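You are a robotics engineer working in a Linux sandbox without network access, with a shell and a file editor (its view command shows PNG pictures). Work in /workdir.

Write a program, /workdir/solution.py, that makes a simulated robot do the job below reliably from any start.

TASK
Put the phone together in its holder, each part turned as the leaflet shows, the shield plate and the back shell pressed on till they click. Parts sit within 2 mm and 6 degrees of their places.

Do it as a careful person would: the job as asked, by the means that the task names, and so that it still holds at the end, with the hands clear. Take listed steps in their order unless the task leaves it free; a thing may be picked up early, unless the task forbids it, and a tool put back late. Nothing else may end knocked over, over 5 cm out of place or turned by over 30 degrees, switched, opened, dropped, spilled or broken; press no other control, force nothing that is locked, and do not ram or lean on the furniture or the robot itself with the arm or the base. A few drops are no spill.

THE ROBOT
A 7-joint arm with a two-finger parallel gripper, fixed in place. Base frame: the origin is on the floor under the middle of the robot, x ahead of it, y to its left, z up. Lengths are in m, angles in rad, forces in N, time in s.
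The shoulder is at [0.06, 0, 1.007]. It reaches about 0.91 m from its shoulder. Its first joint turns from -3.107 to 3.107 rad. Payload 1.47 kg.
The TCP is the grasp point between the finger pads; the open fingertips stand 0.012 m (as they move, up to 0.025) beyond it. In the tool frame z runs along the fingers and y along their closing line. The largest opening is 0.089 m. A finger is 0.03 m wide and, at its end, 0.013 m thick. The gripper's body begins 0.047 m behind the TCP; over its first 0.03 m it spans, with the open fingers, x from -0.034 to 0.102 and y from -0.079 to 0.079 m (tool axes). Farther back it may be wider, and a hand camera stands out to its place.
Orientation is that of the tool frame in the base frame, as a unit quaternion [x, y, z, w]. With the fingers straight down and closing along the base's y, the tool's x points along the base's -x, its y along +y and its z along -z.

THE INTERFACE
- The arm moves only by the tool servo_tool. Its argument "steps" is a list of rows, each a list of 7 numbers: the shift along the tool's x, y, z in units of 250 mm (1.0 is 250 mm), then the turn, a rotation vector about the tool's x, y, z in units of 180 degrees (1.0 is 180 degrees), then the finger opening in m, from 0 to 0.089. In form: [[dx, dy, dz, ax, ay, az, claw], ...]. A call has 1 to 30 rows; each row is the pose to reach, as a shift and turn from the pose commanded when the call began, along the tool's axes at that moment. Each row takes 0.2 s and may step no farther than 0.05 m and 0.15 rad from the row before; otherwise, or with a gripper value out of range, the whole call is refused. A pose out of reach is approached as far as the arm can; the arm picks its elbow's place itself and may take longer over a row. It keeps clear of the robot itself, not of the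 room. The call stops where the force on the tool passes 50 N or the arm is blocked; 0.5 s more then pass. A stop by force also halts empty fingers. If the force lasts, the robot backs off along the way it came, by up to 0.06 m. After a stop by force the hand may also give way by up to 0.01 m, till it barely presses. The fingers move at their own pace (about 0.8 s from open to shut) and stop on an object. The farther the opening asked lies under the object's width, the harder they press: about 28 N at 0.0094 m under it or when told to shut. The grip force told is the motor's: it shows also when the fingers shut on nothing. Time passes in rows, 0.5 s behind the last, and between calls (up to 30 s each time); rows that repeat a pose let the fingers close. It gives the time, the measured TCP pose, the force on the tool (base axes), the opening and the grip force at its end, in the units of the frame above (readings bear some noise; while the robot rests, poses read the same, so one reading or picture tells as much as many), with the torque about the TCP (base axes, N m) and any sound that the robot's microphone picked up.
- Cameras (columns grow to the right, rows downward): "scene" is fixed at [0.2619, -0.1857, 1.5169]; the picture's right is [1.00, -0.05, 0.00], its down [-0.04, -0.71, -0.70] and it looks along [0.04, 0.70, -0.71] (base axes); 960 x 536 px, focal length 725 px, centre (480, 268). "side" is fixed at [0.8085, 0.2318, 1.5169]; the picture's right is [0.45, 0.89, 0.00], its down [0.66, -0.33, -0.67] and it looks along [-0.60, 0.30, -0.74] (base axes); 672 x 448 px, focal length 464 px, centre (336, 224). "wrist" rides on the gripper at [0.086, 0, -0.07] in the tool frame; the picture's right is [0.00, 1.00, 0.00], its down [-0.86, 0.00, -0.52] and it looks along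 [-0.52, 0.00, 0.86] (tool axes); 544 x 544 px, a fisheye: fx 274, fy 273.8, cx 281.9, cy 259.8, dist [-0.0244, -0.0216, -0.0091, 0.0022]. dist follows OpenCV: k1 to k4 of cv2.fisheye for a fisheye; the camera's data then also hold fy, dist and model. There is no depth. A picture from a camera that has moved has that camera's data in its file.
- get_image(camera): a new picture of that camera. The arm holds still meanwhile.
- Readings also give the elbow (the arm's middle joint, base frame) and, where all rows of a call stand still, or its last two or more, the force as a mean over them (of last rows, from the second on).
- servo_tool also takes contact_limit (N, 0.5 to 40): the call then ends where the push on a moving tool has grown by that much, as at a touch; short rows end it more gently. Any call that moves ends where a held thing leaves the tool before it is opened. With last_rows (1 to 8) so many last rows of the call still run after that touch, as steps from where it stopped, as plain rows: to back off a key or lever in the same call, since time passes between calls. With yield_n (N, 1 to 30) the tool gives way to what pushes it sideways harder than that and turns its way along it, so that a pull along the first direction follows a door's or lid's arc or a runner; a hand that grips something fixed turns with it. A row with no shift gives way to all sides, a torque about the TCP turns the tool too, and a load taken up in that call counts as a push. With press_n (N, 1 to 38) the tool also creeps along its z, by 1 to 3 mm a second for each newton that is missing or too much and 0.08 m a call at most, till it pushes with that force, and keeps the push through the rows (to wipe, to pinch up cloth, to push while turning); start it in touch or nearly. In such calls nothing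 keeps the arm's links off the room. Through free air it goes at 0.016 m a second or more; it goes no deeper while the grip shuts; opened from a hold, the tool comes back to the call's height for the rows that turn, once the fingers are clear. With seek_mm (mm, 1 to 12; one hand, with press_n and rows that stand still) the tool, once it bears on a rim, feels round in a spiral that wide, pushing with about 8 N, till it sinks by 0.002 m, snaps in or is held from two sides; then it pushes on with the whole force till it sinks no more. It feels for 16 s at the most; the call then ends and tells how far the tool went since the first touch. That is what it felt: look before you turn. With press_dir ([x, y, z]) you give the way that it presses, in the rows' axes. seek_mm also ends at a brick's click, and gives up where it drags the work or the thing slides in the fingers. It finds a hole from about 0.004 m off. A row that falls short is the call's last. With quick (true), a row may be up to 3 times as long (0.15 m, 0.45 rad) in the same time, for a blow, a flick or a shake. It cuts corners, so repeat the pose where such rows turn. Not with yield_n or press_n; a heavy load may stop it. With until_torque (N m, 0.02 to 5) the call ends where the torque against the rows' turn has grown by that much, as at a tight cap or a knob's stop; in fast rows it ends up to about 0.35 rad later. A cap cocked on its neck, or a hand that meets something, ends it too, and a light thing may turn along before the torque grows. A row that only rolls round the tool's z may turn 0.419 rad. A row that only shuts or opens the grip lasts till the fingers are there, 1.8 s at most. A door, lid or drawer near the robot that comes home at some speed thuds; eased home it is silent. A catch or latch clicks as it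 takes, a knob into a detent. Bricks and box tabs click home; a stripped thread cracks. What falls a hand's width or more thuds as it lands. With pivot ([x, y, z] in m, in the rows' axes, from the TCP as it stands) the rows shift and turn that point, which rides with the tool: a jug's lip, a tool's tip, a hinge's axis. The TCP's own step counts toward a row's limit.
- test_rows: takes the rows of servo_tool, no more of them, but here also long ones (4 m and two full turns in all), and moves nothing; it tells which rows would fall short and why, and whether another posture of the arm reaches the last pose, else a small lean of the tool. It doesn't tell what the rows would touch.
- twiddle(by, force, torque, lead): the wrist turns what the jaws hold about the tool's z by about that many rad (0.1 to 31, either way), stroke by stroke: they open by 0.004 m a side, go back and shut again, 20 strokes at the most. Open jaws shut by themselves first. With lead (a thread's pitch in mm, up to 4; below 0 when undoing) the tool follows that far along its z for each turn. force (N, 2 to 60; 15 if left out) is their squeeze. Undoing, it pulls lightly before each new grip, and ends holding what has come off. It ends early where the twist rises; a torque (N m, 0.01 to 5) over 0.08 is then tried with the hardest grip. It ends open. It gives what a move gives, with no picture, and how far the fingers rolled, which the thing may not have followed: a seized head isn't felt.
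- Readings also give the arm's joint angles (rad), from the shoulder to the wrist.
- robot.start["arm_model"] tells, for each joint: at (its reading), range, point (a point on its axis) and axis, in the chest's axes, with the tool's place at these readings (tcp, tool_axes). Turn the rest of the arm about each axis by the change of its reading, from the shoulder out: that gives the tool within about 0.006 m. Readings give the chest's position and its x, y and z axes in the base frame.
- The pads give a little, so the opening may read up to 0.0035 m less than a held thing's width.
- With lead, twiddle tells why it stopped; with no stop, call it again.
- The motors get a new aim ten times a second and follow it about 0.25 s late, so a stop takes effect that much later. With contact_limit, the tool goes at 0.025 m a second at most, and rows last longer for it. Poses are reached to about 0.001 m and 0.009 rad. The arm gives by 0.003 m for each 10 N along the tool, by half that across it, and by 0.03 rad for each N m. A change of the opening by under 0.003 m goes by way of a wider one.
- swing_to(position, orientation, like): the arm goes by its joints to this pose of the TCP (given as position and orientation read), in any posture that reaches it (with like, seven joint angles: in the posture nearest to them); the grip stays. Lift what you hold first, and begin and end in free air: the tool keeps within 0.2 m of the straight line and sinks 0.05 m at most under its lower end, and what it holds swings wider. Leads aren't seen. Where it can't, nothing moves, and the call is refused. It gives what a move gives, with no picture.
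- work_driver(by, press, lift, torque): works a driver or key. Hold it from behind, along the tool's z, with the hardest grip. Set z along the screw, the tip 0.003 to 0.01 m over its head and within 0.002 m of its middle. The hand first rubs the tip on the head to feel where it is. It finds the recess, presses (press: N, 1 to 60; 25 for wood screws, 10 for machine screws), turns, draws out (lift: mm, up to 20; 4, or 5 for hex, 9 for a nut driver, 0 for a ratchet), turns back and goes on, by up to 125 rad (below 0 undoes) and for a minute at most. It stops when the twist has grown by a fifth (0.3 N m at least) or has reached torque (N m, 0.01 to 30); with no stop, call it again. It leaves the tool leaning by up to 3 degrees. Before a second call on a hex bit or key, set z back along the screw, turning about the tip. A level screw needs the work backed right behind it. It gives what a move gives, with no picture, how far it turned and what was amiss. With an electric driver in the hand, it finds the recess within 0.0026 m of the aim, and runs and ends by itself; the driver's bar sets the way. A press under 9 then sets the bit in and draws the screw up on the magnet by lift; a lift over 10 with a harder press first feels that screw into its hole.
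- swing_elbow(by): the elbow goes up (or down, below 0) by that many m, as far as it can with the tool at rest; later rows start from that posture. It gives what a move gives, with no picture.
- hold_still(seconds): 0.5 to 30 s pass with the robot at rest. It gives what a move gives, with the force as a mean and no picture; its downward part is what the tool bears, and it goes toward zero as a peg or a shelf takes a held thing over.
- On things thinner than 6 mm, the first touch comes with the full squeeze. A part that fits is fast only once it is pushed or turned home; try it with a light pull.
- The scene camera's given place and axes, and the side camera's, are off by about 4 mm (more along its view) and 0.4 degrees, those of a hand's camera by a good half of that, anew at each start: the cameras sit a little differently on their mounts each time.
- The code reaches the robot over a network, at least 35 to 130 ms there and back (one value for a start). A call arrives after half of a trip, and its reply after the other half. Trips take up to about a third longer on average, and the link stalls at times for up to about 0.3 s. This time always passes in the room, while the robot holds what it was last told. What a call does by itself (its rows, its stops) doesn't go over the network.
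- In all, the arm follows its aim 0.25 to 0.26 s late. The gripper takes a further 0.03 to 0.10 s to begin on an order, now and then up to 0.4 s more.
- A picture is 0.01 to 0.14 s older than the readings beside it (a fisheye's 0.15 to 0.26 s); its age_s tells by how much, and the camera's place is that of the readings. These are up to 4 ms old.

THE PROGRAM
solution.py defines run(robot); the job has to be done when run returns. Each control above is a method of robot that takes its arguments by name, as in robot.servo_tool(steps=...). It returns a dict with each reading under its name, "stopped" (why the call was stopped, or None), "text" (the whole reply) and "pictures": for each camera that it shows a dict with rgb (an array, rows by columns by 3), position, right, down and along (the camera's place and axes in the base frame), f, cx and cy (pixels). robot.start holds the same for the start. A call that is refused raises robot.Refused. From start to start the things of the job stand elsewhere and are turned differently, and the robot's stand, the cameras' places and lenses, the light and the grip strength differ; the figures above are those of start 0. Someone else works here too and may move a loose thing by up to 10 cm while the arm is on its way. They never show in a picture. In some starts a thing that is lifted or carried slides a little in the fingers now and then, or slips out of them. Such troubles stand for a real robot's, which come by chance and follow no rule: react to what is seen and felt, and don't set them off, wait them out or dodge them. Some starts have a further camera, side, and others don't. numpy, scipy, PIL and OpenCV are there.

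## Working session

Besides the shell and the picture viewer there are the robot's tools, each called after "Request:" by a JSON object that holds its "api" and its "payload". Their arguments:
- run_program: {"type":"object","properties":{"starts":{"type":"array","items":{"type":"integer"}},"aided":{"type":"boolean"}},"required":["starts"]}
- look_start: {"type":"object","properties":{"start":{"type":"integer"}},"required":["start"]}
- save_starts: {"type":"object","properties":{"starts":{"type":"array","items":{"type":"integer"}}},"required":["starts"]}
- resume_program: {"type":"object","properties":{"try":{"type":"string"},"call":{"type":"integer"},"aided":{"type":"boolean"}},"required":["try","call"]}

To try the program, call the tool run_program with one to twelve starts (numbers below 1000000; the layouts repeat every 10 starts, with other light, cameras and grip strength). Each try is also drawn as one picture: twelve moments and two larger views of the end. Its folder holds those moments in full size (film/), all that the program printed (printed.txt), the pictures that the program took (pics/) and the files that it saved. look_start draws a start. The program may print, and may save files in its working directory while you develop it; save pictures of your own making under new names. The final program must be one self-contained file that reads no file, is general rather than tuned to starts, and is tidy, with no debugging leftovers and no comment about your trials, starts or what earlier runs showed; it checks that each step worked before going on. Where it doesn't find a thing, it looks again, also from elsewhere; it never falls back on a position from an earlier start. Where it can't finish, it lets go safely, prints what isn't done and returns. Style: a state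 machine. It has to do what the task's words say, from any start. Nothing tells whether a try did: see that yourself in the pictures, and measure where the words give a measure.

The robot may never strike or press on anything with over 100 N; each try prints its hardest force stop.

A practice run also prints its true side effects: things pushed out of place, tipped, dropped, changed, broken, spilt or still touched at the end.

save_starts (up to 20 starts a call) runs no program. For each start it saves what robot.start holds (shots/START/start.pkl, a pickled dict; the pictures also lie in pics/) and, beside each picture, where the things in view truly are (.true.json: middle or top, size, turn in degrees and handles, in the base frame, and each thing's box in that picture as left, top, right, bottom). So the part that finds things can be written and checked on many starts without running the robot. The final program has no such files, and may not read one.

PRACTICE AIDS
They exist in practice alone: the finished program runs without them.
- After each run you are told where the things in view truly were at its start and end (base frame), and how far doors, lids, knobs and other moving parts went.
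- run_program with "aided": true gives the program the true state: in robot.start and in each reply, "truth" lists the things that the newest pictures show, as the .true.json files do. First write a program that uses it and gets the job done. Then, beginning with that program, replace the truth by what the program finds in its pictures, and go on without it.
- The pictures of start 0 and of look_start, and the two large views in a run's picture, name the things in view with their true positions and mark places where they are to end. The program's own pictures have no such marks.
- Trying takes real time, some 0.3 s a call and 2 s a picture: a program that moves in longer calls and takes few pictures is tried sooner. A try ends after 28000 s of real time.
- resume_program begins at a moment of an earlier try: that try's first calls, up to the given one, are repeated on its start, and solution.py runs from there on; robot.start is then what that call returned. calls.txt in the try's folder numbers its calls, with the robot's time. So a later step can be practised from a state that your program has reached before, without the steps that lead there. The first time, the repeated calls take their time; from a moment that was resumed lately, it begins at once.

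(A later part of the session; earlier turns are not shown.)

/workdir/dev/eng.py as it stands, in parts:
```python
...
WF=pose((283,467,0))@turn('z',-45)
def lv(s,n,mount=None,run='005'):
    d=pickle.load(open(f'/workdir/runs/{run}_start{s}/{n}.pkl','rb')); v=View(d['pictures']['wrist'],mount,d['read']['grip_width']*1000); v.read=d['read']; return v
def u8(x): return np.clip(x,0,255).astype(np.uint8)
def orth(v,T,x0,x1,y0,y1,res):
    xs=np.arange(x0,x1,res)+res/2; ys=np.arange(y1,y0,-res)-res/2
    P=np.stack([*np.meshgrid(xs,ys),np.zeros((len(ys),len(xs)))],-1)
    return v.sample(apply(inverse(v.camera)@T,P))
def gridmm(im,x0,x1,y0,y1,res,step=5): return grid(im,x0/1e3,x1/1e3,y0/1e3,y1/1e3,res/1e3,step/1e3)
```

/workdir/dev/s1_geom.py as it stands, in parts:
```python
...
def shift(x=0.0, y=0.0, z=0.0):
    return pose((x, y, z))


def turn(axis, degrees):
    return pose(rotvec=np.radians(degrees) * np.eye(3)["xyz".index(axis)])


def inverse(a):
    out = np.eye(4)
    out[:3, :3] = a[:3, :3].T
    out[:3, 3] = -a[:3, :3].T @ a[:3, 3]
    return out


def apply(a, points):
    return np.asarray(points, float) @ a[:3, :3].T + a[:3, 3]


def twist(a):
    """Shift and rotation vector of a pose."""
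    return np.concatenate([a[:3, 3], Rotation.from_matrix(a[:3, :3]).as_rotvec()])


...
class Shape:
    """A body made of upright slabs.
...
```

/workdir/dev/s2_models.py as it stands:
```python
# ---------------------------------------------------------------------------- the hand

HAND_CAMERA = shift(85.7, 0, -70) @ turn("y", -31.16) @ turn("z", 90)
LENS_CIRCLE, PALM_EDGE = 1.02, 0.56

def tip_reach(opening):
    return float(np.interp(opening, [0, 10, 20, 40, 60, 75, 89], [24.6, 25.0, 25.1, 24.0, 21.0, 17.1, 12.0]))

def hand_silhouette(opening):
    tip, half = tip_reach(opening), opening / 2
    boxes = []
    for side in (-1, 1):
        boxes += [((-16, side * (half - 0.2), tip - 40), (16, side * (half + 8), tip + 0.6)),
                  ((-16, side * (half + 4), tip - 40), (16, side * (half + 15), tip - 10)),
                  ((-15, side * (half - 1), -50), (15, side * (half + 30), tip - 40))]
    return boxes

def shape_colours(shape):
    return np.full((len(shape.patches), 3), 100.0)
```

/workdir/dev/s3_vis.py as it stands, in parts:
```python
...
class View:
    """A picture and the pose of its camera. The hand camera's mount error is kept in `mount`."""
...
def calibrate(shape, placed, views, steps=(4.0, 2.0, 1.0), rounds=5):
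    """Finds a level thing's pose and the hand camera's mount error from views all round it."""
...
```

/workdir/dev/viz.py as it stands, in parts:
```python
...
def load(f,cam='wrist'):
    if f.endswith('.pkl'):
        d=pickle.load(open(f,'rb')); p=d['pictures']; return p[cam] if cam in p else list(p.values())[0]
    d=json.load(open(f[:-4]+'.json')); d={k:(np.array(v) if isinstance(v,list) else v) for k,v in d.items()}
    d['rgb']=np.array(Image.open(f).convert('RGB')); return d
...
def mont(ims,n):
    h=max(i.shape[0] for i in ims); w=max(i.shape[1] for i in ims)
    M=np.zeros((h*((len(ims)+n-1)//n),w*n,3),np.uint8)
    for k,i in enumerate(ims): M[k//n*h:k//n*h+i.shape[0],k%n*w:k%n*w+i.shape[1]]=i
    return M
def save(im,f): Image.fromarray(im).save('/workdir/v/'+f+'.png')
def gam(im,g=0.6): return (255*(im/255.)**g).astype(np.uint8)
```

```bash
cd /workdir/dev; cat eng.py fitm.py m0.py t7.py viz.py base.py ex7.py
```

```text
import pickle,time,sys,json,os
exec(''.join(open('/workdir/dev/'+f).read() for f in ['s1_geom.py','s2_models.py','s3_vis.py']))
from viz import mont,save,gam,grid
WF=pose((283,467,0))@turn('z',-45)
def lv(s,n,mount=None,run='005'):
    d=pickle.load(open(f'/workdir/runs/{run}_start{s}/{n}.pkl','rb')); v=View(d['pictures']['wrist'],mount,d['read']['grip_width']*1000); v.read=d['read']; return v
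def u8(x): return np.clip(x,0,255).astype(np.uint8)
def orth(v,T,x0,x1,y0,y1,res):
    xs=np.arange(x0,x1,res)+res/2; ys=np.arange(y1,y0,-res)-res/2
    P=np.stack([*np.meshgrid(xs,ys),np.zeros((len(ys),len(xs)))],-1)
    return v.sample(apply(inverse(v.camera)@T,P))
def gridmm(im,x0,x1,y0,y1,res,step=5): return grid(im,x0/1e3,x1/1e3,y0/1e3,y1/1e3,res/1e3,step/1e3)
from eng import *
np.set_printoptions(precision=3,suppress=True,linewidth=170)
def fit_model(build,P,groups,iters=3,free=None,mount=False,sig=0.7,pose_sig=None,d=0.15,verbose=True):
    """groups: list of dict(T=,views=,others=(), [prior=(T,sig)])"""
    free=free or list(P); P=dict(P); P0=dict(P); n=len(free); g=12 if mount else 6
    for it in range(iters):
        N=n+g*len(groups); H=np.zeros((N,N)); b=np.zeros(N)
        sh=Shape(build(P)); alts=[(Shape(build({**P,k:P[k]+d})),Shape(build({**P,k:P[k]-d}))) for k in free]
        tot=[]
        for gi,G in enumerate(groups):
            T=G['T']; o=n+g*gi
            for v in G['views']:
                w=Window(v,sh,T,3); 
                if G.get('others'): w.hide(sh,T,G['others'])
                m=Match(w,sh,T); tot.append(m.unexplained/max(m.detail,1e-6)); u=m.used
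                if u.sum()<50: continue
                J=[]
                for a,c in alts:
                    ma,mc=Match(w,a,T),Match(w,c,T); J.append(-((ma.error-mc.error)*(ma.used&mc.used)[...,None])[u].ravel()/(2*d))
                L=sh.size.max()/2
                for k in range(6):
                    e=np.zeros(6); e[k]=d if k<3 else d/L*(3 if k<5 else 1)
                    ma,mc=Match(w,sh,T@pose(e[:3],e[3:])),Match(w,sh,T@pose(-e[:3],-e[3:]))
                    J.append(-((ma.error-mc.error)*(ma.used&mc.used)[...,None])[u].ravel()/(2*e[k]))
                J=np.array(J).T
                if mount: J=np.hstack([J,-J[:,n:]@adjoint(inverse(T)@v.camera)])
                Wt=np.repeat(m.weight,3)/2000; idx=np.r_[0:n,o:o+g]
                H[np.ix_(idx,idx)]+=(J.T*Wt)@J; b[idx]+=(J.T*Wt)@m.error[u].ravel()
            Tp,sg=G.get('prior',(T,[5,5,5,.3,.3,.3])); st=1/np.square(sg)
            H[o:o+6,o:o+6]+=np.diag(st); b[o:o+6]+=st*twist(inverse(T)@Tp)
            if mount:
                st=1/np.square([3,3,3,.006,.006,.006]); H[o+6:o+12,o+6:o+12]+=np.diag(st); b[o+6:o+12]-=st*twist(G['views'][0].mount)
        H[:n,:n]+=np.eye(n)/sig**2; b[:n]+=np.array([P0[k]-P[k] for k in free])/sig**2*0.3
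        x=np.linalg.solve(H,b)*1.3; sd=np.sqrt(np.diag(np.linalg.inv(H)))
        for i,k in enumerate(free): P[k]+=float(np.clip(x[i],-.7,.7))
        for gi,G in enumerate(groups):
            c=x[n+g*gi:n+g*gi+g]; G['T']=G['T']@pose(c[:3],c[3:6])
            if mount:
                M=G['views'][0].mount@pose(c[6:9],c[9:])
                for v in G['views']: v.mount=M
        if verbose: print(it,'unexpl',np.mean(tot).round(3),'maxstep',np.abs(x[:n]).max().round(2),flush=True)
    print('dict('+','.join(f'{k}={P[k]:.2f}' for k in P)+')')
    print('sd',{k:round(float(s),2) for k,s in zip(free,sd) if s>0.12})
    return P
FP=dict(ox=66,oy=30,orr=8,zb=5.3,lx=64.5,ly=28.5,lr=6.5,zl=8.8,ix=62.3,iy=26.3,ir=4,zf=2.5,zlog=4.5,zr=7,
 a0=-28,a1=-26.7,b0=40.2,b1=41.5,c0=12.1,c1=13.3,d0=12.4,d1=13.6,e0=-57.9,e1=-31,f0=46.2,f1=57.4,f2=25,zp=4,zs=7,rl=3,zc=2.5)
def frame(p):
    g=type('P',(),p)
    return [("rim",-g.ox,g.ox,-g.oy,g.oy,0,g.zb,g.orr),("hole",-g.ix,g.ix,-g.iy,g.iy,0,0,g.ir),
("lip",-g.lx,g.lx,-g.ly,g.ly,g.zb,g.zl,g.lr),("hole",-g.ix,g.ix,-g.iy,g.iy,0,0,g.ir),
("floor 1",-g.ix,g.a0,-g.iy,g.c0,g.zlog,g.zlog,g.rl),
("rib",-g.ix,g.a0,-g.iy,g.c0,g.zlog-.1,g.zlog-.1,0),
("floor 2",-g.ix,g.a0,g.c0,g.iy,g.zc,g.zc,0),
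("floor 3",g.a0,g.b1,-g.iy,g.iy,g.zf,g.zf,0),
("floor 4",g.b1,g.ix,-g.iy,g.d1,g.zf,g.zf,0),
("rib",g.a0,g.a1,-g.iy,g.iy,1,g.zr,0),
("rib",g.b0,g.b1,-g.iy,g.iy,1,g.zr,0),
("rib",-g.ix,g.a0,g.c0,g.c1,1,g.zr,0),
("rib",-g.ix,g.e0,g.c1,g.iy,1,g.zs,0),
("rib",g.e1,g.a0,g.c1,g.iy,1,g.zs,0),
("rib",g.b1,g.ix,g.d0,g.iy,1,g.zr,0),("hole",g.f0,g.f1,g.d1,g.f2,0,0,0),
("pocket",g.f0,g.f1,g.d1,g.f2,g.zp,g.zp,0)]
def G(p): return type('P',(),p)
def disc(m,x,y,r,z0,z1): return (m,x-r,x+r,y-r,y+r,z0,z1,r)
PP={}; PB={}
PP['logic']=dict(hx=16.75,hy=18.9,r=4,t=1.4,a0=-14.5,a1=4,a2=-17,a3=1.3,ah=2.6,b0=-15,b1=-3.4,b2=4.5,b3=15.4,c0=-.5,c1=8.7,c2=6,c3=15,ch=2.2,g0=11.3,g1=14.7,g2=-3.2,g3=5.8,g4=-15.2,g5=-6.3,gh=2.3)
def f(p):
    g=G(p); return [("green",-g.hx,g.hx,-g.hy,g.hy,0,g.t,g.r),("steel",g.a0,g.a1,g.a2,g.a3,g.t,g.ah,0),("steel",g.b0,g.b1,g.b2,g.b3,g.t,g.ah,0),("black",g.c0,g.c1,g.c2,g.c3,g.t,g.ch,0),("gold",g.g0,g.g1,g.g2,g.g3,g.t,g.gh,0),("gold",g.g0,g.g1,g.g4,g.g5,g.t,g.gh,0)]
PB['logic']=f
PP['port']=dict(hx=10,hy=18.8,r=4,t=1.2,a0=2.3,a1=9.7,a2=2.5,a3=11,ah=2,g0=-8.3,g1=-5,g2=-12.2,g3=-2.2,gh=1.9)
def f(p):
    g=G(p); return [("blue",-g.hx,g.hx,-g.hy,g.hy,0,g.t,g.r),("steel",g.a0,g.a1,g.a2,g.a3,g.t,g.ah,0),("gold",g.g0,g.g1,g.g2,g.g3,g.t,g.gh,0)]
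PB['port']=f
PP['speaker']=dict(hx=10,hy=18.8,r=4,t=3,a0=-5.8,a1=6.2,a2=-15.1,a3=.8,w=1.6,g0=-6.8,g1=-2.6,g2=12,g3=15.2,g4=7.6,g5=10.7)
def f(p):
    g=G(p); return [("black",-g.hx,g.hx,-g.hy,g.hy,0,g.t,g.r),("silver",g.a0,g.a1,g.a2,g.a3,g.t+.02,g.t+.02,0),("mesh",g.a0+g.w,g.a1-g.w,g.a2+g.w,g.a3-g.w,g.t+.04,g.t+.04,0),("gold",g.g0,g.g1,g.g2,g.g3,g.t+.02,g.t+.02,0),("gold",g.g0,g.g1,g.g4,g.g5,g.t+.02,g.t+.02,0)]
PB['speaker']=f
PP['camera']=dict(hx=12.9,hy=5.8,r=.8,t=5.2,d=8.3,lr=3.4,lh=5.9,gr=2.3)
def f(p):
    g=G(p); return [("steel",-g.hx,g.hx,-g.hy,g.hy,0,g.t,g.r)]+[disc("black",x,0,g.lr,g.t,g.lh) for x in (-g.d,0,g.d)]+[disc("glass",x,0,g.gr,g.lh+.02,g.lh+.02) for x in (-g.d,0,g.d)]
PB['camera']=f
PP['motor']=dict(r=5,t=3.4,q=3.6,h=3.7)
def f(p):
    g=G(p); return [disc("brass",0,0,g.r,0,g.t),disc("black",0,0,g.q,g.h,g.h)]
PB['motor']=f
PP['sim']=dict(hx=7.55,hy=13.65,r=2,z0=.85,z1=2.15,w=8.7,n=-12.2,t=3,cx=4.5,c0=-5.1,c1=7.3,gx=3.5,g0=-2.9,g1=5.2)
def f(p):
    g=G(p); return [("red",-g.hx,g.hx,-g.hy+.1,g.hy,g.z0,g.z1,g.r),("red",-g.w,g.w,-g.hy,g.n,0,g.t,0),("white",-g.cx,g.cx,g.c0,g.c1,g.z1+.02,g.z1+.02,0),("gold",-g.gx,g.gx,g.g0,g.g1,g.z1+.04,g.z1+.04,0)]
PB['sim']=f
PP['cell']=dict(hx=32.5,hy=25.9,r=2,t=4,a0=-32.2,a1=-24,ay=24.7,b0=10.3,b1=29,b2=-20.2,b3=-6,c0=12,c1=27,c2=-17.8,c3=-7.3)
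def f(p):
    g=G(p); return [("black",-g.hx,g.hx,-g.hy,g.hy,0,g.t,g.r),("yellow",g.a0,g.a1,-g.ay,g.ay,g.t+.02,g.t+.02,0),("white",g.b0,g.b1,g.b2,g.b3,g.t+.02,g.t+.02,0),("mesh",g.c0,g.c1,g.c2,g.c3,g.t+.04,g.t+.04,0)]
PB['cell']=f
PP['shield']=dict(hx=62,hy=26,r=4,t=1,nx=-30,ny=14,s0=-26,s1=42.5,sy=25.3,dx=-38.7,dr=5.7)
def f(p):
    g=G(p); return [("slate",-g.hx,-20,-g.hy,g.ny,0,g.t,g.r),("slate",-g.hx,-20,0,g.ny,0,g.t,0),("slate",g.nx,g.s1,-g.hy,g.hy,0,g.t,0),("black",30,g.hx,-g.hy,g.hy,0,g.t-.02,g.r),("steel",g.s0,g.s1,-g.sy,g.sy,g.t+.02,g.t+.02,0),disc("violet",g.dx,0,g.dr,g.t+.02,g.t+.02)]
PB['shield']=f
PP['shell']=dict(hx=66,hy=30,r=8,t=4,w0=-58.5,w1=-30.5,w2=13,w3=26,wr=5.5,wh=4.3,fx=-53,fy=8,fr=2,dx=-38.7,dr=5.7)
def f(p):
    g=G(p); return [("navy",-g.hx,g.hx,-g.hy,g.hy,0,g.t,g.r),("black",g.w0,g.w1,g.w2,g.w3,g.t,g.wh,g.wr),disc("white",g.fx,g.fy,g.fr,g.t+.02,g.t+.02),disc("violet",g.dx,0,g.dr,g.t+.02,g.t+.02)]
PB['shell']=f
NAMES={'logic':'logic board','camera':'camera block','port':'port board','motor':'coin motor','speaker':'small loudspeaker','cell':'pouch cell','sim':'sim carrier','shield':'shield plate','shell':'back shell'}
from fitm import *
from m0 import *
cv2.setNumThreads(1)
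out=pickle.load(open('cal8.pkl','rb')); np.set_printoptions(precision=2)
for name in sys.argv[1:]:
    sh=Shape(PB[name](PP[name])); Gs=[]
    for s in (1,5,7):
        tr=[t for f in ('scene','wrist','side') for t in json.load(open(f'../shots/{s}/pics/000_{f}.true.json'))['things'] if t['name']==NAMES[name]]
        if name=='motor' and s==5: tr=[dict(centre=[.077,.559,.747],yaw=0,tilt=0)]
        if not tr or tr[0]['tilt']>3 or (name,s)==('camera',1): continue
        t=tr[0]; T=pose(np.array(t['centre'])*1e3)@turn('z',t['yaw'])@shift(z=-sh.size[2]/2)
        ns=[f'b{i}' for i in range(1,12)] if name in('cell','shield','shell') else [f'a{i}' for i in range(1,14)]
        vs=[lv(s,n,out[s][1],'008') for n in ns]
        vs=[v for v in vs if (inverse(v.camera)@T)[2,3]>40 and Match(Window(v,sh,T,3),sh,T).visible>(0.9 if ns[0][0]=='a' else 0.65) and np.linalg.norm(v.camera[:3,3]-T[:3,3])<185]
        if name=='motor' and s==7: vs=[v for v in vs if (inverse(WF)@v.camera)[0,3]>-230]
        T,ms=refine(sh,T,vs); print(name,s,len(vs),twist(inverse(WF)@T)*[1,1,1,57.3,57.3,57.3],np.array([m.unexplained/m.detail for m in ms]))
        T=pose(T[:3,3])@turn('z',heading(T)) if (name,s)!=('sim',7) else T
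        Gs.append(dict(T=T,views=vs[:7] if ns[0][0]=='b' else vs,prior=(T,[5,5,5,.005,.005,.3] if name!='sim' else [5,5,5,.05,.005,.3])))
    P=fit_model(PB[name],PP[name],Gs,iters=4,verbose=False,sig=0.4)
    for g in Gs: print('   ',twist(inverse(WF)@g['T'])*[1,1,1,57.3,57.3,57.3])
    pickle.dump((P,[g['T'] for g in Gs]),open(f'P_{name}.pkl','wb')); sys.stdout.flush()
import numpy as np, cv2, pickle, json
from PIL import Image
O=np.array([0.283,0.467,0.0]); U=np.array([1,-1,0])/2**.5; V=np.array([1,1,0])/2**.5; Z=np.array([0,0,1.])
def W(u,v,z): return O+u*U+v*V+z*Z
def load(f,cam='wrist'):
    if f.endswith('.pkl'):
        d=pickle.load(open(f,'rb')); p=d['pictures']; return p[cam] if cam in p else list(p.values())[0]
    d=json.load(open(f[:-4]+'.json')); d={k:(np.array(v) if isinstance(v,list) else v) for k,v in d.items()}
    d['rgb']=np.array(Image.open(f).convert('RGB')); return d
def project(c,P):
    d=P-c['position']; x=d@c['right']; y=d@c['down']; z=d@c['along']
    if c.get('model')=='fisheye':
        r=np.hypot(x,y)+1e-12; t=np.arctan2(r,z); k=c['dist']; t2=t*t
        td=t*(1+t2*(k[0]+t2*(k[1]+t2*(k[2]+t2*k[3]))))
        return np.stack([c['cx']+c['f']*td*x/r, c['cy']+c['fy']*td*y/r],-1)
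    return np.stack([c['cx']+c['f']*x/z,c['cy']+c['f']*y/z],-1)
def ortho(c,o,ex,ey,x0,x1,y0,y1,res,interp=cv2.INTER_CUBIC):
    xs=np.arange(x0,x1,res)+res/2; ys=np.arange(y1,y0,-res)-res/2
    P=o+xs[None,:,None]*ex+ys[:,None,None]*ey
    m=project(c,P).astype(np.float32)
    return cv2.remap(c['rgb'],m[...,0]-0.5,m[...,1]-0.5,interp)
def grid(im,x0,x1,y0,y1,res,step=0.01):
    im=im.copy()
    for x in np.arange(np.ceil(x0/step)*step,x1,step):
        px=int(round((x-x0)/res)); cv2.line(im,(px,0),(px,8),(255,255,0),1); cv2.line(im,(px,im.shape[0]-8),(px,im.shape[0]),(255,255,0),1); cv2.putText(im,f'{x*1000:.0f}',(px-10,22),0,0.4,(255,255,0),1)
    for y in np.arange(np.ceil(y0/step)*step,y1,step):
        py=int(round((y1-y)/res)); cv2.line(im,(0,py),(8,py),(255,255,0),1); cv2.line(im,(im.shape[1]-8,py),(im.shape[1],py),(255,255,0),1); cv2.putText(im,f'{y*1000:.0f}',(10,py+4),0,0.4,(255,255,0),1)
    return im
def mont(ims,n):
    h=max(i.shape[0] for i in ims); w=max(i.shape[1] for i in ims)
    M=np.zeros((h*((len(ims)+n-1)//n),w*n,3),np.uint8)
    for k,i in enumerate(ims): M[k//n*h:k//n*h+i.shape[0],k%n*w:k%n*w+i.shape[1]]=i
    return M
def save(im,f): Image.fromarray(im).save('/workdir/v/'+f+'.png')
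def gam(im,g=0.6): return (255*(im/255.)**g).astype(np.uint8)
import numpy as np, cv2, pickle, os, time
from scipy.spatial.transform import Rotation as Rot
O=np.array([0.283,0.467,0.0]); U=np.array([1,-1,0])/2**.5; V=np.array([1,1,0])/2**.5; Z=np.array([0,0,1.])
def W(u,v,z): return O+u*U+v*V+z*Z
def down(phi):
    c,s=np.cos(np.radians(phi)),np.sin(np.radians(phi))
    x=np.array([c,s,0]); z=np.array([0,0,-1.]); return np.stack([x,np.cross(z,x),z],1)
CAM=np.array([0.086,0,-0.07])
class Arm:
    def __init__(s,robot):
        s.r=robot; s.last=robot.start; s.sync(); s.claw=s.last['grip_width']; s.claw=min(s.claw,0.089); s.n=0
    def sync(s):
        s.p=np.array(s.last['position']); s.R=Rot.from_quat(s.last['orientation']).as_matrix()
    def go(s,p=None,R=None,claw=None,step=0.04,astep=0.14,hold=0,**kw):
        p=s.p if p is None else np.array(p); R=s.R if R is None else R
        if claw is not None: s.claw=claw
        rv=Rot.from_matrix(s.R.T@R).as_rotvec()
        n=max(1,int(np.ceil(max(np.linalg.norm(p-s.p)/step,np.linalg.norm(rv)/astep))))
        P=[(s.p+(p-s.p)*k/n, s.R@Rot.from_rotvec(rv*k/n).as_matrix()) for k in range(1,n+1)]+[(p,R)]*hold
        while P:
            c=P[:20] if len(P)>30 or np.linalg.norm(rv)>2.8 else P; P=P[len(c):]
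            rows=[[*(s.R.T@(a-s.p)/0.25),*(Rot.from_matrix(s.R.T@b).as_rotvec()/np.pi),s.claw] for a,b in c]
            s.last=s.r.servo_tool(steps=[[float(x) for x in r] for r in rows],**kw)
            if s.last['stopped']:
                print('STOP',s.last['stopped']); s.sync(); break
            s.p,s.R=c[-1]
        return s.last
    def pic(s,name=None,cam='wrist'):
        r=s.r.get_image(camera=cam)
        name=name or f'p{s.n:03d}'; s.n+=1
        pickle.dump(r,open(name+'.pkl','wb'))
        return r
def run(robot):
    a=Arm(robot)
    def view(name,u,v,z,phi,t=0):
        R=down(phi)@Rot.from_rotvec([0,np.radians(t),0]).as_matrix()
        p=W(u,v,z)-R@CAM
        r=a.go(p,R,hold=6); g=a.pic(name); g['read']=r; pickle.dump(g,open(name+'.pkl','wb'))
    view('o0',0,-0.03,1.08,135,20)
    view('c0',-0.05,0,0.89,135)
    view('c1',0,-0.01,0.89,210)
    view('c2',0,-0.09,0.86,210,-20)
    view('c3',0,0.0,0.92,130,30)
    view('c4',0,0.01,0.89,45)
    view('c5',0.05,0,0.89,-30)
    view('c6',0.0,0.07,0.89,45)
    view('a0',-0.21,-0.03,0.95,45,15)
    view('a1',-0.24,0.05,0.85,45)
    view('a2',-0.21,-0.01,0.85,45)
    view('a3',-0.21,0.11,0.85,45)
    view('a8',-0.19,-0.07,0.85,45)
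    view('a9',-0.11,-0.05,0.87,-30)
    view('a10',-0.11,0.02,0.87,-30)
    view('a0b',-0.21,-0.03,0.95,45,15)
    view('a4',-0.32,0.02,0.85,135)
    view('a11',-0.31,-0.06,0.85,135)
    view('a12',-0.35,-0.03,0.81,135,-25)
    view('a13',-0.26,-0.09,0.85,135)
    view('a5',-0.21,-0.06,0.85,225)
    view('a6',-0.21,-0.16,0.85,225)
    view('a7',-0.19,-0.20,0.81,225,-25)
    view('b0',0.2,-0.03,0.95,135,15)
    view('b1',0.15,0.06,0.87,135)
    view('b2',0.15,-0.04,0.87,135)
    view('b3',0.17,-0.12,0.87,135)
    view('b4',0.10,-0.03,0.87,135)
    view('b6',0.2,-0.15,0.87,190)
    view('b7',0.2,-0.05,0.87,190)
    view('b5',0.2,0.08,0.87,45)
    view('b8',0.2,0.0,0.87,45)
    view('b9',0.30,-0.08,0.87,-30)
    view('b10',0.30,0.03,0.87,-30)
    view('b11',0.37,-0.03,0.81,-45,-25)
```

View /workdir/start0/pics/000_scene.png

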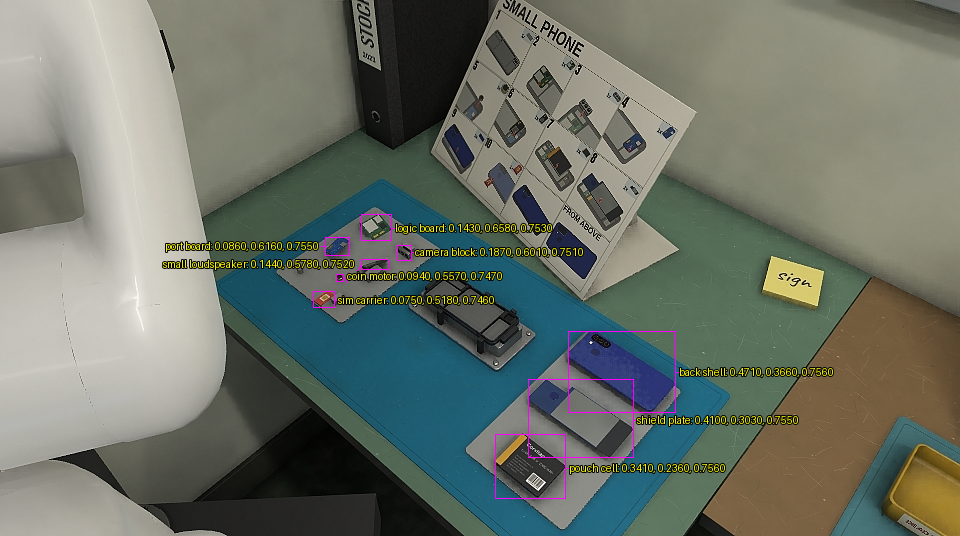

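```bash
cd /workdir; cat shots/0/pics/000_scene.true.json | head -c 2500; echo; ls shots/0/pics; ls runs; ls v | head -80
```

```text
{"time_s": 0.0, "things": [{"name": "logic board", "centre": [0.143, 0.658, 0.753], "size": [0.034, 0.038, 0.003], "yaw": -49.0, "tilt": 25, "foot_top_z": [0.745, 0.762], "box": [361, 214, 391, 240]}, {"name": "camera block", "centre": [0.187, 0.601, 0.751], "size": [0.026, 0.012, 0.006], "yaw": -46.0, "tilt": 90, "foot_top_z": [0.745, 0.757], "box": [397, 245, 411, 260]}, {"name": "port board", "centre": [0.086, 0.616, 0.755], "size": [0.02, 0.038, 0.002], "yaw": -34.0, "tilt": 0, "foot_top_z": [0.754, 0.756], "box": [325, 237, 349, 255]}, {"name": "coin motor", "centre": [0.094, 0.557, 0.747], "size": [0.01, 0.01, 0.004], "yaw": -21.0, "tilt": 0, "foot_top_z": [0.745, 0.749], "box": [336, 274, 343, 281]}, {"name": "small loudspeaker", "centre": [0.144, 0.578, 0.752], "size": [0.02, 0.038, 0.003], "yaw": -66.0, "tilt": 36, "foot_top_z": [0.745, 0.759], "box": [361, 259, 388, 269]}, {"name": "pouch cell", "centre": [0.341, 0.236, 0.756], "size": [0.065, 0.052, 0.004], "yaw": -45.0, "tilt": 0, "foot_top_z": [0.754, 0.758], "box": [495, 434, 565, 498]}, {"name": "sim carrier", "centre": [0.075, 0.518, 0.746], "size": [0.017, 0.027, 0.003], "yaw": -43.0, "tilt": 2, "foot_top_z": [0.744, 0.748], "box": [313, 291, 334, 307]}, {"name": "shield plate", "centre": [0.41, 0.303, 0.755], "size": [0.124, 0.052, 0.001], "yaw": -44.0, "tilt": 0, "foot_top_z": [0.754, 0.755], "box": [528, 379, 633, 457]}, {"name": "back shell", "centre": [0.471, 0.366, 0.756], "size": [0.132, 0.06, 0.004], "yaw": -45.0, "tilt": 0, "foot_top_z": [0.754, 0.758], "box": [568, 331, 675, 412]}]}
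000_scene.json
000_scene.png
000_scene.true.json
000_side.json
000_side.png
000_side.true.json
000_wrist.json
000_wrist.png
000_wrist.true.json
002_start1
003_start1
004_start1
005_start0
005_start1
005_start2
005_start3
005_start4
005_start5
005_start6
005_start7
005_start8
005_start9
006_start5
007_start5
008_start1
008_start5
008_start7
a.png
b.png
l0.png
l1.png
l2.png
m0.png
m1.png
m2.png
```

```bash
cd /workdir/dev; export OMP_NUM_THREADS=1 OPENBLAS_NUM_THREADS=1; cat > t8.py <<'EOF'
from eng import *
out=pickle.load(open('cal8.pkl','rb'))
for s in out: print(s,twist(inverse(WF)@out[s][0]).round(3),twist(out[s][1]).round(4))
ims=[]
for s,n in ((5,'a0'),(7,'a0')):
    v=lv(s,n,out[s][1],'008')
    im,_=orth(v,WF@shift(z=744.8),-300,-115,-140,90,0.3); ims.append(gridmm(u8(im),-300,-115,-140,90,0.3,20))
save(mont(ims,2),'a')
ims=[]
for s,n in ((5,'c3'),(5,'c2'),(5,'c0'),(5,'c4')):
    v=lv(s,n,out[s][1],'008')
    im,_=orth(v,WF@shift(z=774),-100,100,-60,60,0.3); ims.append(gridmm(gam(u8(im)),-100,100,-60,60,0.3,10))
save(mont(ims,2),'b')
EOF
python t8.py
```

```text
1 [-1.60000e-02 -1.34000e-01  7.68709e+02  0.00000e+00  0.00000e+00
  1.00000e-03] [ 1.9838e+00  9.1620e-01 -1.4622e+00  6.0000e-04  5.0000e-04  1.3000e-03]
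5 [-1.8900e-01 -5.1500e-01  7.6875e+02 -0.0000e+00  1.0000e-03  1.0000e-03] [-1.7648e+00 -1.0204e+00 -1.1908e+00  2.0000e-03  8.0000e-04 -1.1000e-03]
7 [ 2.12000e-01 -1.23000e-01  7.68796e+02  0.00000e+00  0.00000e+00
  1.00000e-03] [-1.3412e+00 -4.7000e-02 -3.9586e+00  3.6000e-03  1.5000e-03 -4.3000e-03]
```

View /workdir/v/a.png

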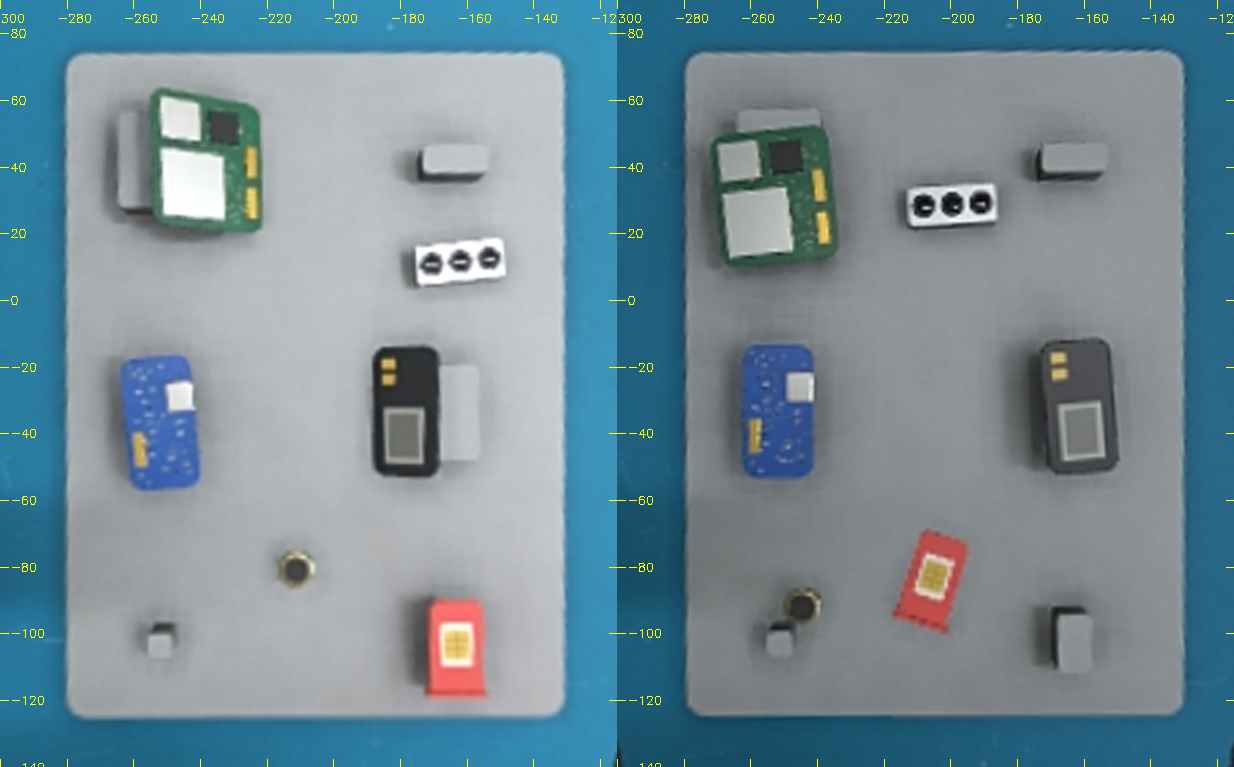

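View /workdir/v/b.png

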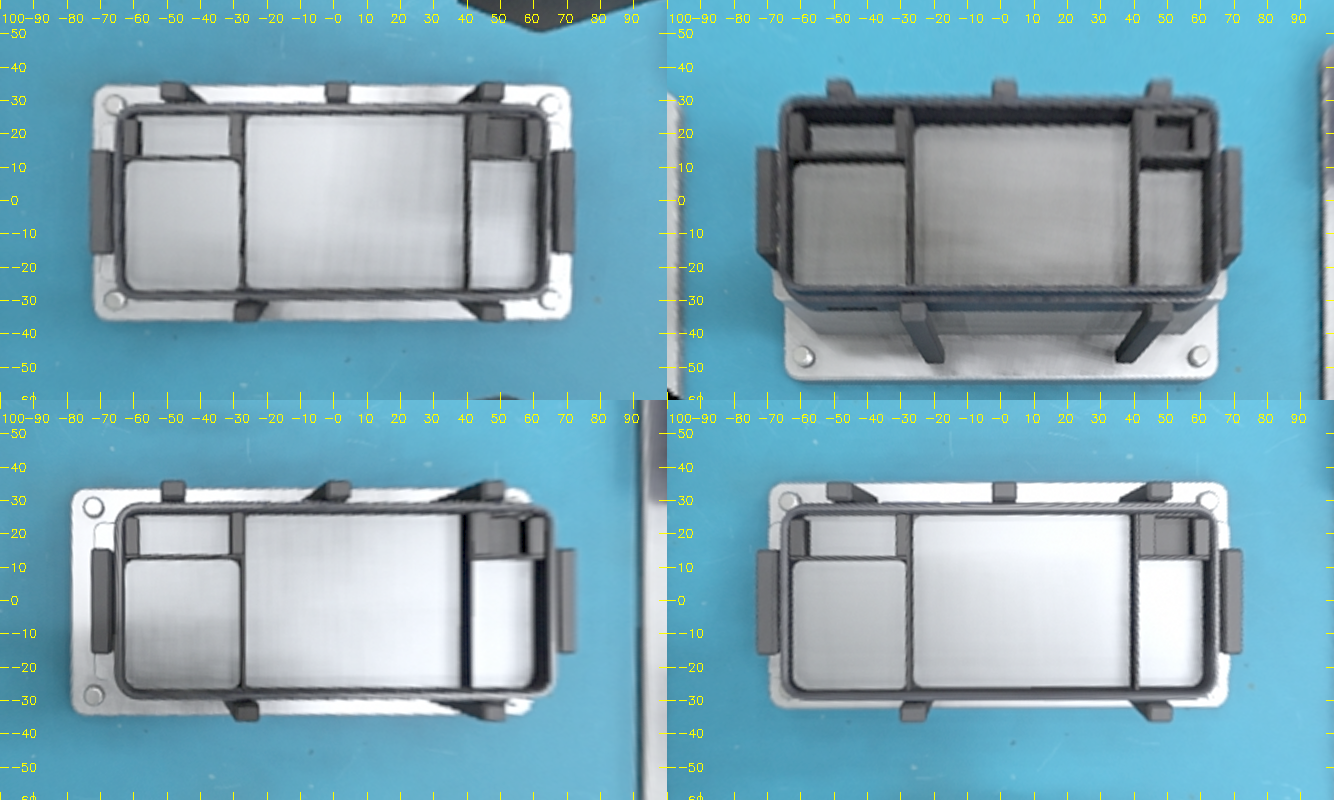

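```bash
cd /workdir/dev; export OMP_NUM_THREADS=1 OPENBLAS_NUM_THREADS=1; cat > t8.py <<'EOF'
from eng import *
out=pickle.load(open('cal8.pkl','rb'))
ims=[]
for s,n in ((1,'b0'),(7,'b11')):
    v=lv(s,n,out[s][1],'008')
    im,_=orth(v,WF@shift(z=745),110,310,-175,125,0.4); ims.append(gridmm(u8(im),110,310,-175,125,0.4,20))
save(mont(ims,2),'a')
ims=[]
st=pickle.load(open('../shots/1/start.pkl','rb'))
v=View(st['pictures']['scene']); im,_=orth(v,WF@shift(z=742),-450,450,-250,300,1.0); ims.append(gridmm(u8(im),-450,450,-250,300,1.0,50))
v=lv(1,'o0',out[1][1],'008'); im,_=orth(v,WF@shift(z=742),-450,450,-250,300,1.0); ims.append(gridmm(u8(im),-450,450,-250,300,1.0,50))
save(mont(ims,1),'b')
print(st.keys()); print(st['arm_model'])
EOF
python t8.py
```

```text
dict_keys(['stopped', 'text', 'clock', 'position', 'orientation', 'contact_force', 'ft_torque', 'grip_width', 'grasp_force', 'joint angles', 'elbow', 'chest position', 'chest axes', 'pictures', 'arm_model'])
{'at': [0.75974, -0.06301, 0.01623, 1.96873, 0.00105, 1.23587, -2.36649], 'range': [[-3.05433, 3.05433], [-2.02458, 2.05949], [-3.05433, 3.05433], [-0.05236, 3.15905], [-3.05433, 3.05433], [-1.65806, 3.10669], [-3.05433, 3.05433]], 'point': [[0.06, 0.0, 0.0], [0.06, 0.0, 0.0], [0.0466, -0.0127, 0.2924], [0.084, 0.024, 0.2957], [0.3331, 0.2683, 0.2563], [0.3331, 0.2683, 0.2563], [0.3874, 0.3215, 0.1593]], 'axis': [[0.0, 0.0, 1.0], [-0.6887, 0.7251, 0.0], [-0.0457, -0.0434, 0.998], [-0.7003, 0.7138, -0.001], [0.6744, 0.6612, -0.3287], [-0.7001, 0.714, -0.0001], [0.0, -0.0001, -1.0]], 'slides': [False, False, False, False, False, False, False], 'tcp': [0.3874, 0.3215, 0.0095], 'tool_axes': [[-1.0, -0.0005, 0.0], [-0.0005, 1.0, -0.0001], [0.0, -0.0001, -1.0]]}
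```

View /workdir/v/a.png

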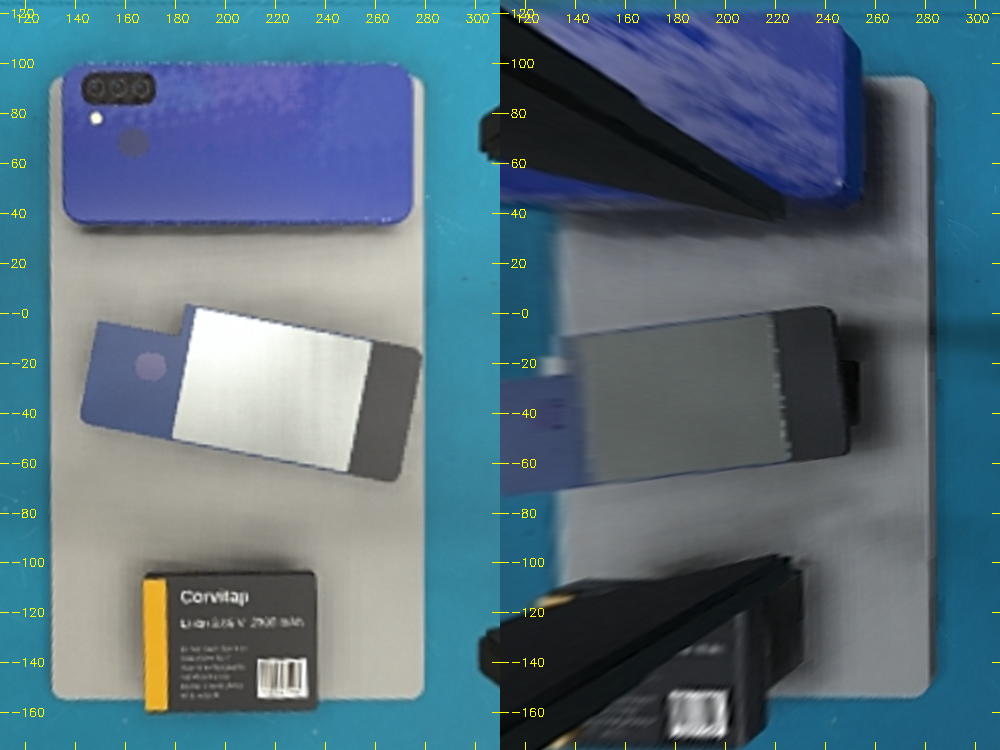

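View /workdir/v/b.png

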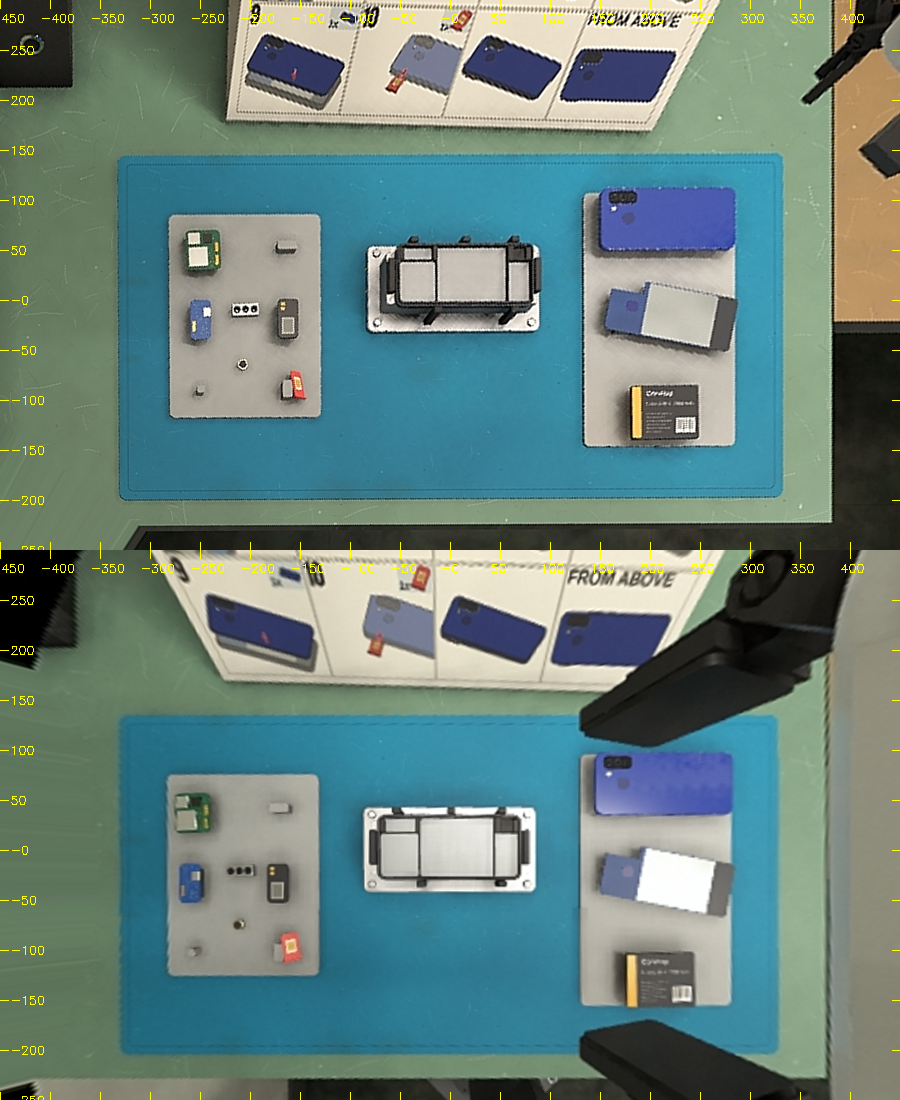

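```bash
cd /workdir/dev; export OMP_NUM_THREADS=1 OPENBLAS_NUM_THREADS=1; cat > s2_models.py <<'EOF'
# ---------------------------------------------------------------------------- the kit

COLOURS = {}


def disc(material, x, y, radius, z0, z1):
    return material, x - radius, x + radius, y - radius, y + radius, z0, z1, radius


def block(material, x, y, length, width, z0, z1, radius=0.0):
    return material, x - length / 2, x + length / 2, y - width / 2, y + width / 2, z0, z1, radius


FRAME_ROWS = [
    ("rim", -65.87, 65.87, -29.91, 29.91, 0, 4.85, 8.1), ("hole", -62.48, 62.48, -26.61, 26.61, 0, 0, 4.3),
    ("lip", -64.19, 64.19, -28.36, 28.36, 4.85, 7.78, 6.4), ("hole", -62.48, 62.48, -26.61, 26.61, 0, 0, 4.3),
    ("logic floor", -62.48, -27.93, -26.61, 12.5, 3.99, 3.99, 3.0),
    ("rib", -62.48, -27.93, -26.61, 12.5, 3.89, 3.89, 0),
    ("camera floor", -62.48, -27.93, 12.5, 26.61, 1.88, 1.88, 0),
    ("cell floor", -27.93, 41.35, -26.61, 26.61, 2.03, 2.03, 0),
    ("port floor", 41.35, 62.48, -26.61, 14.04, 2.03, 2.03, 0),
    ("rib", -27.93, -26.6, -26.61, 26.61, 1, 6.72, 0), ("rib", 40.16, 41.35, -26.61, 26.61, 1, 6.72, 0),
    ("rib", -62.48, -27.93, 12.5, 13.85, 1, 6.72, 0),
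    ("rib", -62.48, -58.16, 13.85, 26.61, 1, 6.83, 0), ("rib", -30.95, -27.93, 13.85, 26.61, 1, 6.83, 0),
    ("rib", 41.35, 62.48, 12.5, 26.61, 1, 6.72, 0), ("hole", 46.68, 57.61, 14.04, 24.97, 0, 0, 0),
    ("motor floor", 46.68, 57.61, 14.04, 24.97, 3.79, 3.79, 0)]
FRAME = Shape(FRAME_ROWS)

SHAPES = dict(
    logic=Shape([("green", -16.75, 16.75, -18.95, 18.95, 0, 0.9, 4), ("steel", -14.47, 4.0, -16.59, 1.82, 0.9, 2.3, 0),
              ("steel", -14.41, -3.02, 4.95, 15.77, 0.9, 2.3, 0), ("black", 0.13, 8.92, 6.01, 14.96, 0.9, 2.0, 0),
              ("gold", 11.55, 14.51, -3.11, 5.72, 0.9, 1.9, 0), ("gold", 11.55, 14.51, -15.11, -6.28, 0.9, 1.9, 0)]),
    camera=Shape([("steel", -12.75, 12.75, -5.67, 5.67, 0, 4.55, 0.8)]
              + [disc("black", x, 0, 3.56, 4.55, 5.2) for x in (-8.42, 0, 8.42)]
              + [disc("glass", x, 0, 2.3, 5.22, 5.22) for x in (-8.42, 0, 8.42)]),
    port=Shape([("blue", -10, 10, -19, 19, 0, 0.75, 4.2), ("steel", 2.65, 9.59, 2.76, 11.02, 0.75, 1.7, 0),
              ("gold", -8.02, -5.14, -11.9, -2.03, 0.75, 1.65, 0)]),
    motor=Shape([disc("brass", 0, 0, 4.95, 0, 3.3), disc("black", 0, 0, 3.84, 3.5, 3.5)]),
    speaker=Shape([("black", -9.95, 9.95, -18.95, 18.95, 0, 2.45, 4), ("silver", -6.05, 5.9, -14.93, 0.91, 2.47, 2.47, 0),
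              ("mesh", -4.76, 4.61, -13.64, -0.38, 2.49, 2.49, 0), ("gold", -7.03, -3.04, 12.54, 15.51, 2.47, 2.47, 0),
              ("gold", -7.03, -3.04, 8.03, 10.99, 2.47, 2.47, 0)]),
    cell=Shape([("black", -32.5, 32.5, -25.9, 25.9, 0, 3.9, 1.75), ("yellow", -32.33, -23.96, -24.5, 24.5, 3.92, 3.92, 0),
              ("white", 10.11, 28.55, -20.05, -6.03, 3.92, 3.92, 0), ("mesh", 11.08, 26.73, -19.1, -7.06, 3.94, 3.94, 0)]),
    shield=Shape([("slate", -62.1, -20, -26.15, 13.62, 0, 0.85, 4.2), ("slate", -62.1, -20, 0, 13.62, 0, 0.85, 0),
              ("slate", -30.39, 42.25, -26.15, 26.15, 0, 0.85, 0), ("black", 30, 62.1, -26.15, 26.15, 0, 0.83, 4.2),
              ("steel", -25.99, 42.25, -25.26, 25.26, 0.87, 0.87, 0), disc("violet", -38.92, 0, 5.83, 0.87, 0.87)]),
    shell=Shape([("navy", -65.95, 65.95, -30, 30, 0, 3.7, 7.9), ("black", -58.64, -30.74, 13.74, 26.41, 3.7, 4.0, 5),
              disc("white", -53.15, 9.03, 1.87, 3.72, 3.72), disc("violet", -39.15, 0, 5.9, 3.72, 3.72)]),
    sim=Shape([("red", -7.52, 7.52, -13.39, 13.49, 0.6, 1.8, 2.5), ("red", -8.35, 8.35, -13.49, -12.15, 0, 2.6, 0),
              ("white", -4.43, 4.43, -5.17, 7.25, 1.82, 1.82, 0), ("gold", -3.57, 3.57, -3.15, 5.33, 1.84, 1.84, 0)]))
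SEATS = dict(logic=(-45.2, -7.05, 3.99), camera=(-44.55, 20.23, 1.88), port=(51.9, -7.05, 2.03), motor=(52.15, 19.5, 3.3),
             speaker=(51.9, -7.05, 3.7), cell=(6.78, 0, 2.03), shield=(0, 0, 6.8), shell=(0, 0, 4.85), sim=(-46, -17.8, 0))


# ---------------------------------------------------------------------------- the hand

HAND_CAMERA = shift(85.7, 0, -70) @ turn("y", -31.16) @ turn("z", 90)
LENS_CIRCLE, PALM_EDGE = 1.02, 0.56

def tip_reach(opening):
    return float(np.interp(opening, [0, 10, 20, 40, 60, 75, 89], [24.6, 25.0, 25.1, 24.0, 21.0, 17.1, 12.0]))

def hand_silhouette(opening):
    tip, half = tip_reach(opening), opening / 2
    boxes = []
    for side in (-1, 1):
        boxes += [((-16, side * (half - 0.2), tip - 40), (16, side * (half + 8), tip + 0.6)),
                  ((-16, side * (half + 4), tip - 40), (16, side * (half + 15), tip - 10)),
                  ((-15, side * (half - 1), -50), (15, side * (half + 30), tip - 40))]
    return boxes

def shape_colours(shape):
    return np.full((len(shape.patches), 3), 100.0)


EOF
cat > s4_arm.py <<'EOF'
# ---------------------------------------------------------------------------- the arm

def pointing_down(position, facing, tilt=0.0):
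    """Tool pose with the camera's side toward `facing`; a tilt above 0 raises the camera."""
    return pose(position) @ turn("z", facing) @ turn("x", 180) @ turn("y", tilt)


class Hand:
    """The arm and its gripper. `aim` is the pose last commanded, as far as it is known."""

    def __init__(self, robot):
        self.robot = robot
        self.reading = robot.start
        self.aim = self.pose
        self.claw = min(self.opening, 89.0)
        self.mount = np.eye(4)

    @property
    def pose(self):
        return pose(1000 * np.asarray(self.reading["position"]),
                    Rotation.from_quat(self.reading["orientation"]).as_rotvec())

    @property
    def opening(self):
        return 1000 * self.reading["grip_width"]

    @property
    def force(self):
        return np.asarray(self.reading["contact_force"], float)

    def rows(self, path):
        steps = [twist(inverse(self.aim) @ p) / np.repeat([250, np.pi], 3) for p in path]
        return [[*map(float, step), float(self.claw) / 1000] for step in steps]

    def send(self, path, **options):
        """Runs through the poses; returns whether it got to the end."""
        for first in range(0, len(path), 20):
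            rows = path[first:first + 20]
            self.reading = self.robot.servo_tool(steps=self.rows(rows), **options)
            if self.reading["stopped"]:
                self.aim = self.pose
                return False
            self.aim = rows[-1]
        return True

    def line(self, start, goal, step):
        change = twist(inverse(start) @ goal)
        count = int(np.ceil(max(np.linalg.norm(change[:3]) / step, np.linalg.norm(change[3:]) / 0.14, 1e-3)))
        return [start @ pose(s * change[:3], s * change[3:]) for s in np.arange(1, count + 1) / count]

    def move(self, *goals, step=40.0, rest=0, **options):
        path = []
        for goal in goals:
            path += self.line(path[-1] if path else self.aim, goal, step)
        return self.send(path + [goals[-1]] * rest, **options)

    def grip(self, claw, rest=1):
        self.claw = float(np.clip(claw, 0, 89))
        return self.send([self.aim] * rest)

    def look(self):
        picture = self.robot.get_image(camera="wrist")["pictures"]["wrist"]
        return View(picture, self.mount, self.opening)


EOF
cat > build.sh <<'EOF'
#!/bin/bash
cd /workdir/dev; cat s1_geom.py s2_models.py s3_vis.py s4_arm.py "$@" > ../solution.py
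EOF
chmod +x build.sh
cat > ex8.py <<'EOF'
import pickle,time
np.set_printoptions(precision=2,suppress=True,linewidth=170)
WF=pose((283,467,0))@turn('z',-45)
def wt(T): return twist(inverse(WF)@T)*[1,1,1,57.3,57.3,57.3]
def camat(u,v,z,phi,t=0):
    T=pointing_down(apply(WF,[u,v,z]),phi,t); return T@shift(-85.7,0,70)
def run(robot):
    h=Hand(robot); vs=[]
    h.move(camat(-50,0,1000,135))
    for a in [(-50,0,890,135),(0,-10,890,210),(0,-90,860,210,-20),(0,0,920,130,30),(0,10,890,45),(50,0,890,-30),(0,70,890,45)]:
        h.move(camat(*a),rest=5); vs.append(h.look())
    F,h.mount,ms=calibrate(FRAME,WF@shift(z=768.7),vs)
    print('frame',wt(F),twist(h.mount),[round(m.unexplained/m.detail,2) for m in ms])
    pickle.dump((F,h.mount),open('cal.pkl','wb'))
    # lattice study
    rng=np.random.default_rng(0)
    for phi in (135,45):
        G=pointing_down(apply(F,[-45,-7,45]),phi)
        h.move(shift(z=40)@G,G)
        for k in range(4):
            h.send([h.aim]); print('hold',twist(inverse(G)@h.pose)*[1,1,1,57.3,57.3,57.3],h.reading['joint angles'])
        for k in range(25):
            d=np.r_[rng.normal(0,.25,3),rng.normal(0,.001,3)]
            h.send([G@pose(d[:3],d[3:])]*(1+k%3)); print(1+k%3,d*[1,1,1,57.3,57.3,57.3],twist(inverse(G)@h.pose)*[1,1,1,57.3,57.3,57.3],np.degrees(h.reading['joint angles']))
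    print(h.reading['text'])
EOF
./build.sh ex8.py
```

```text
(no output)
```

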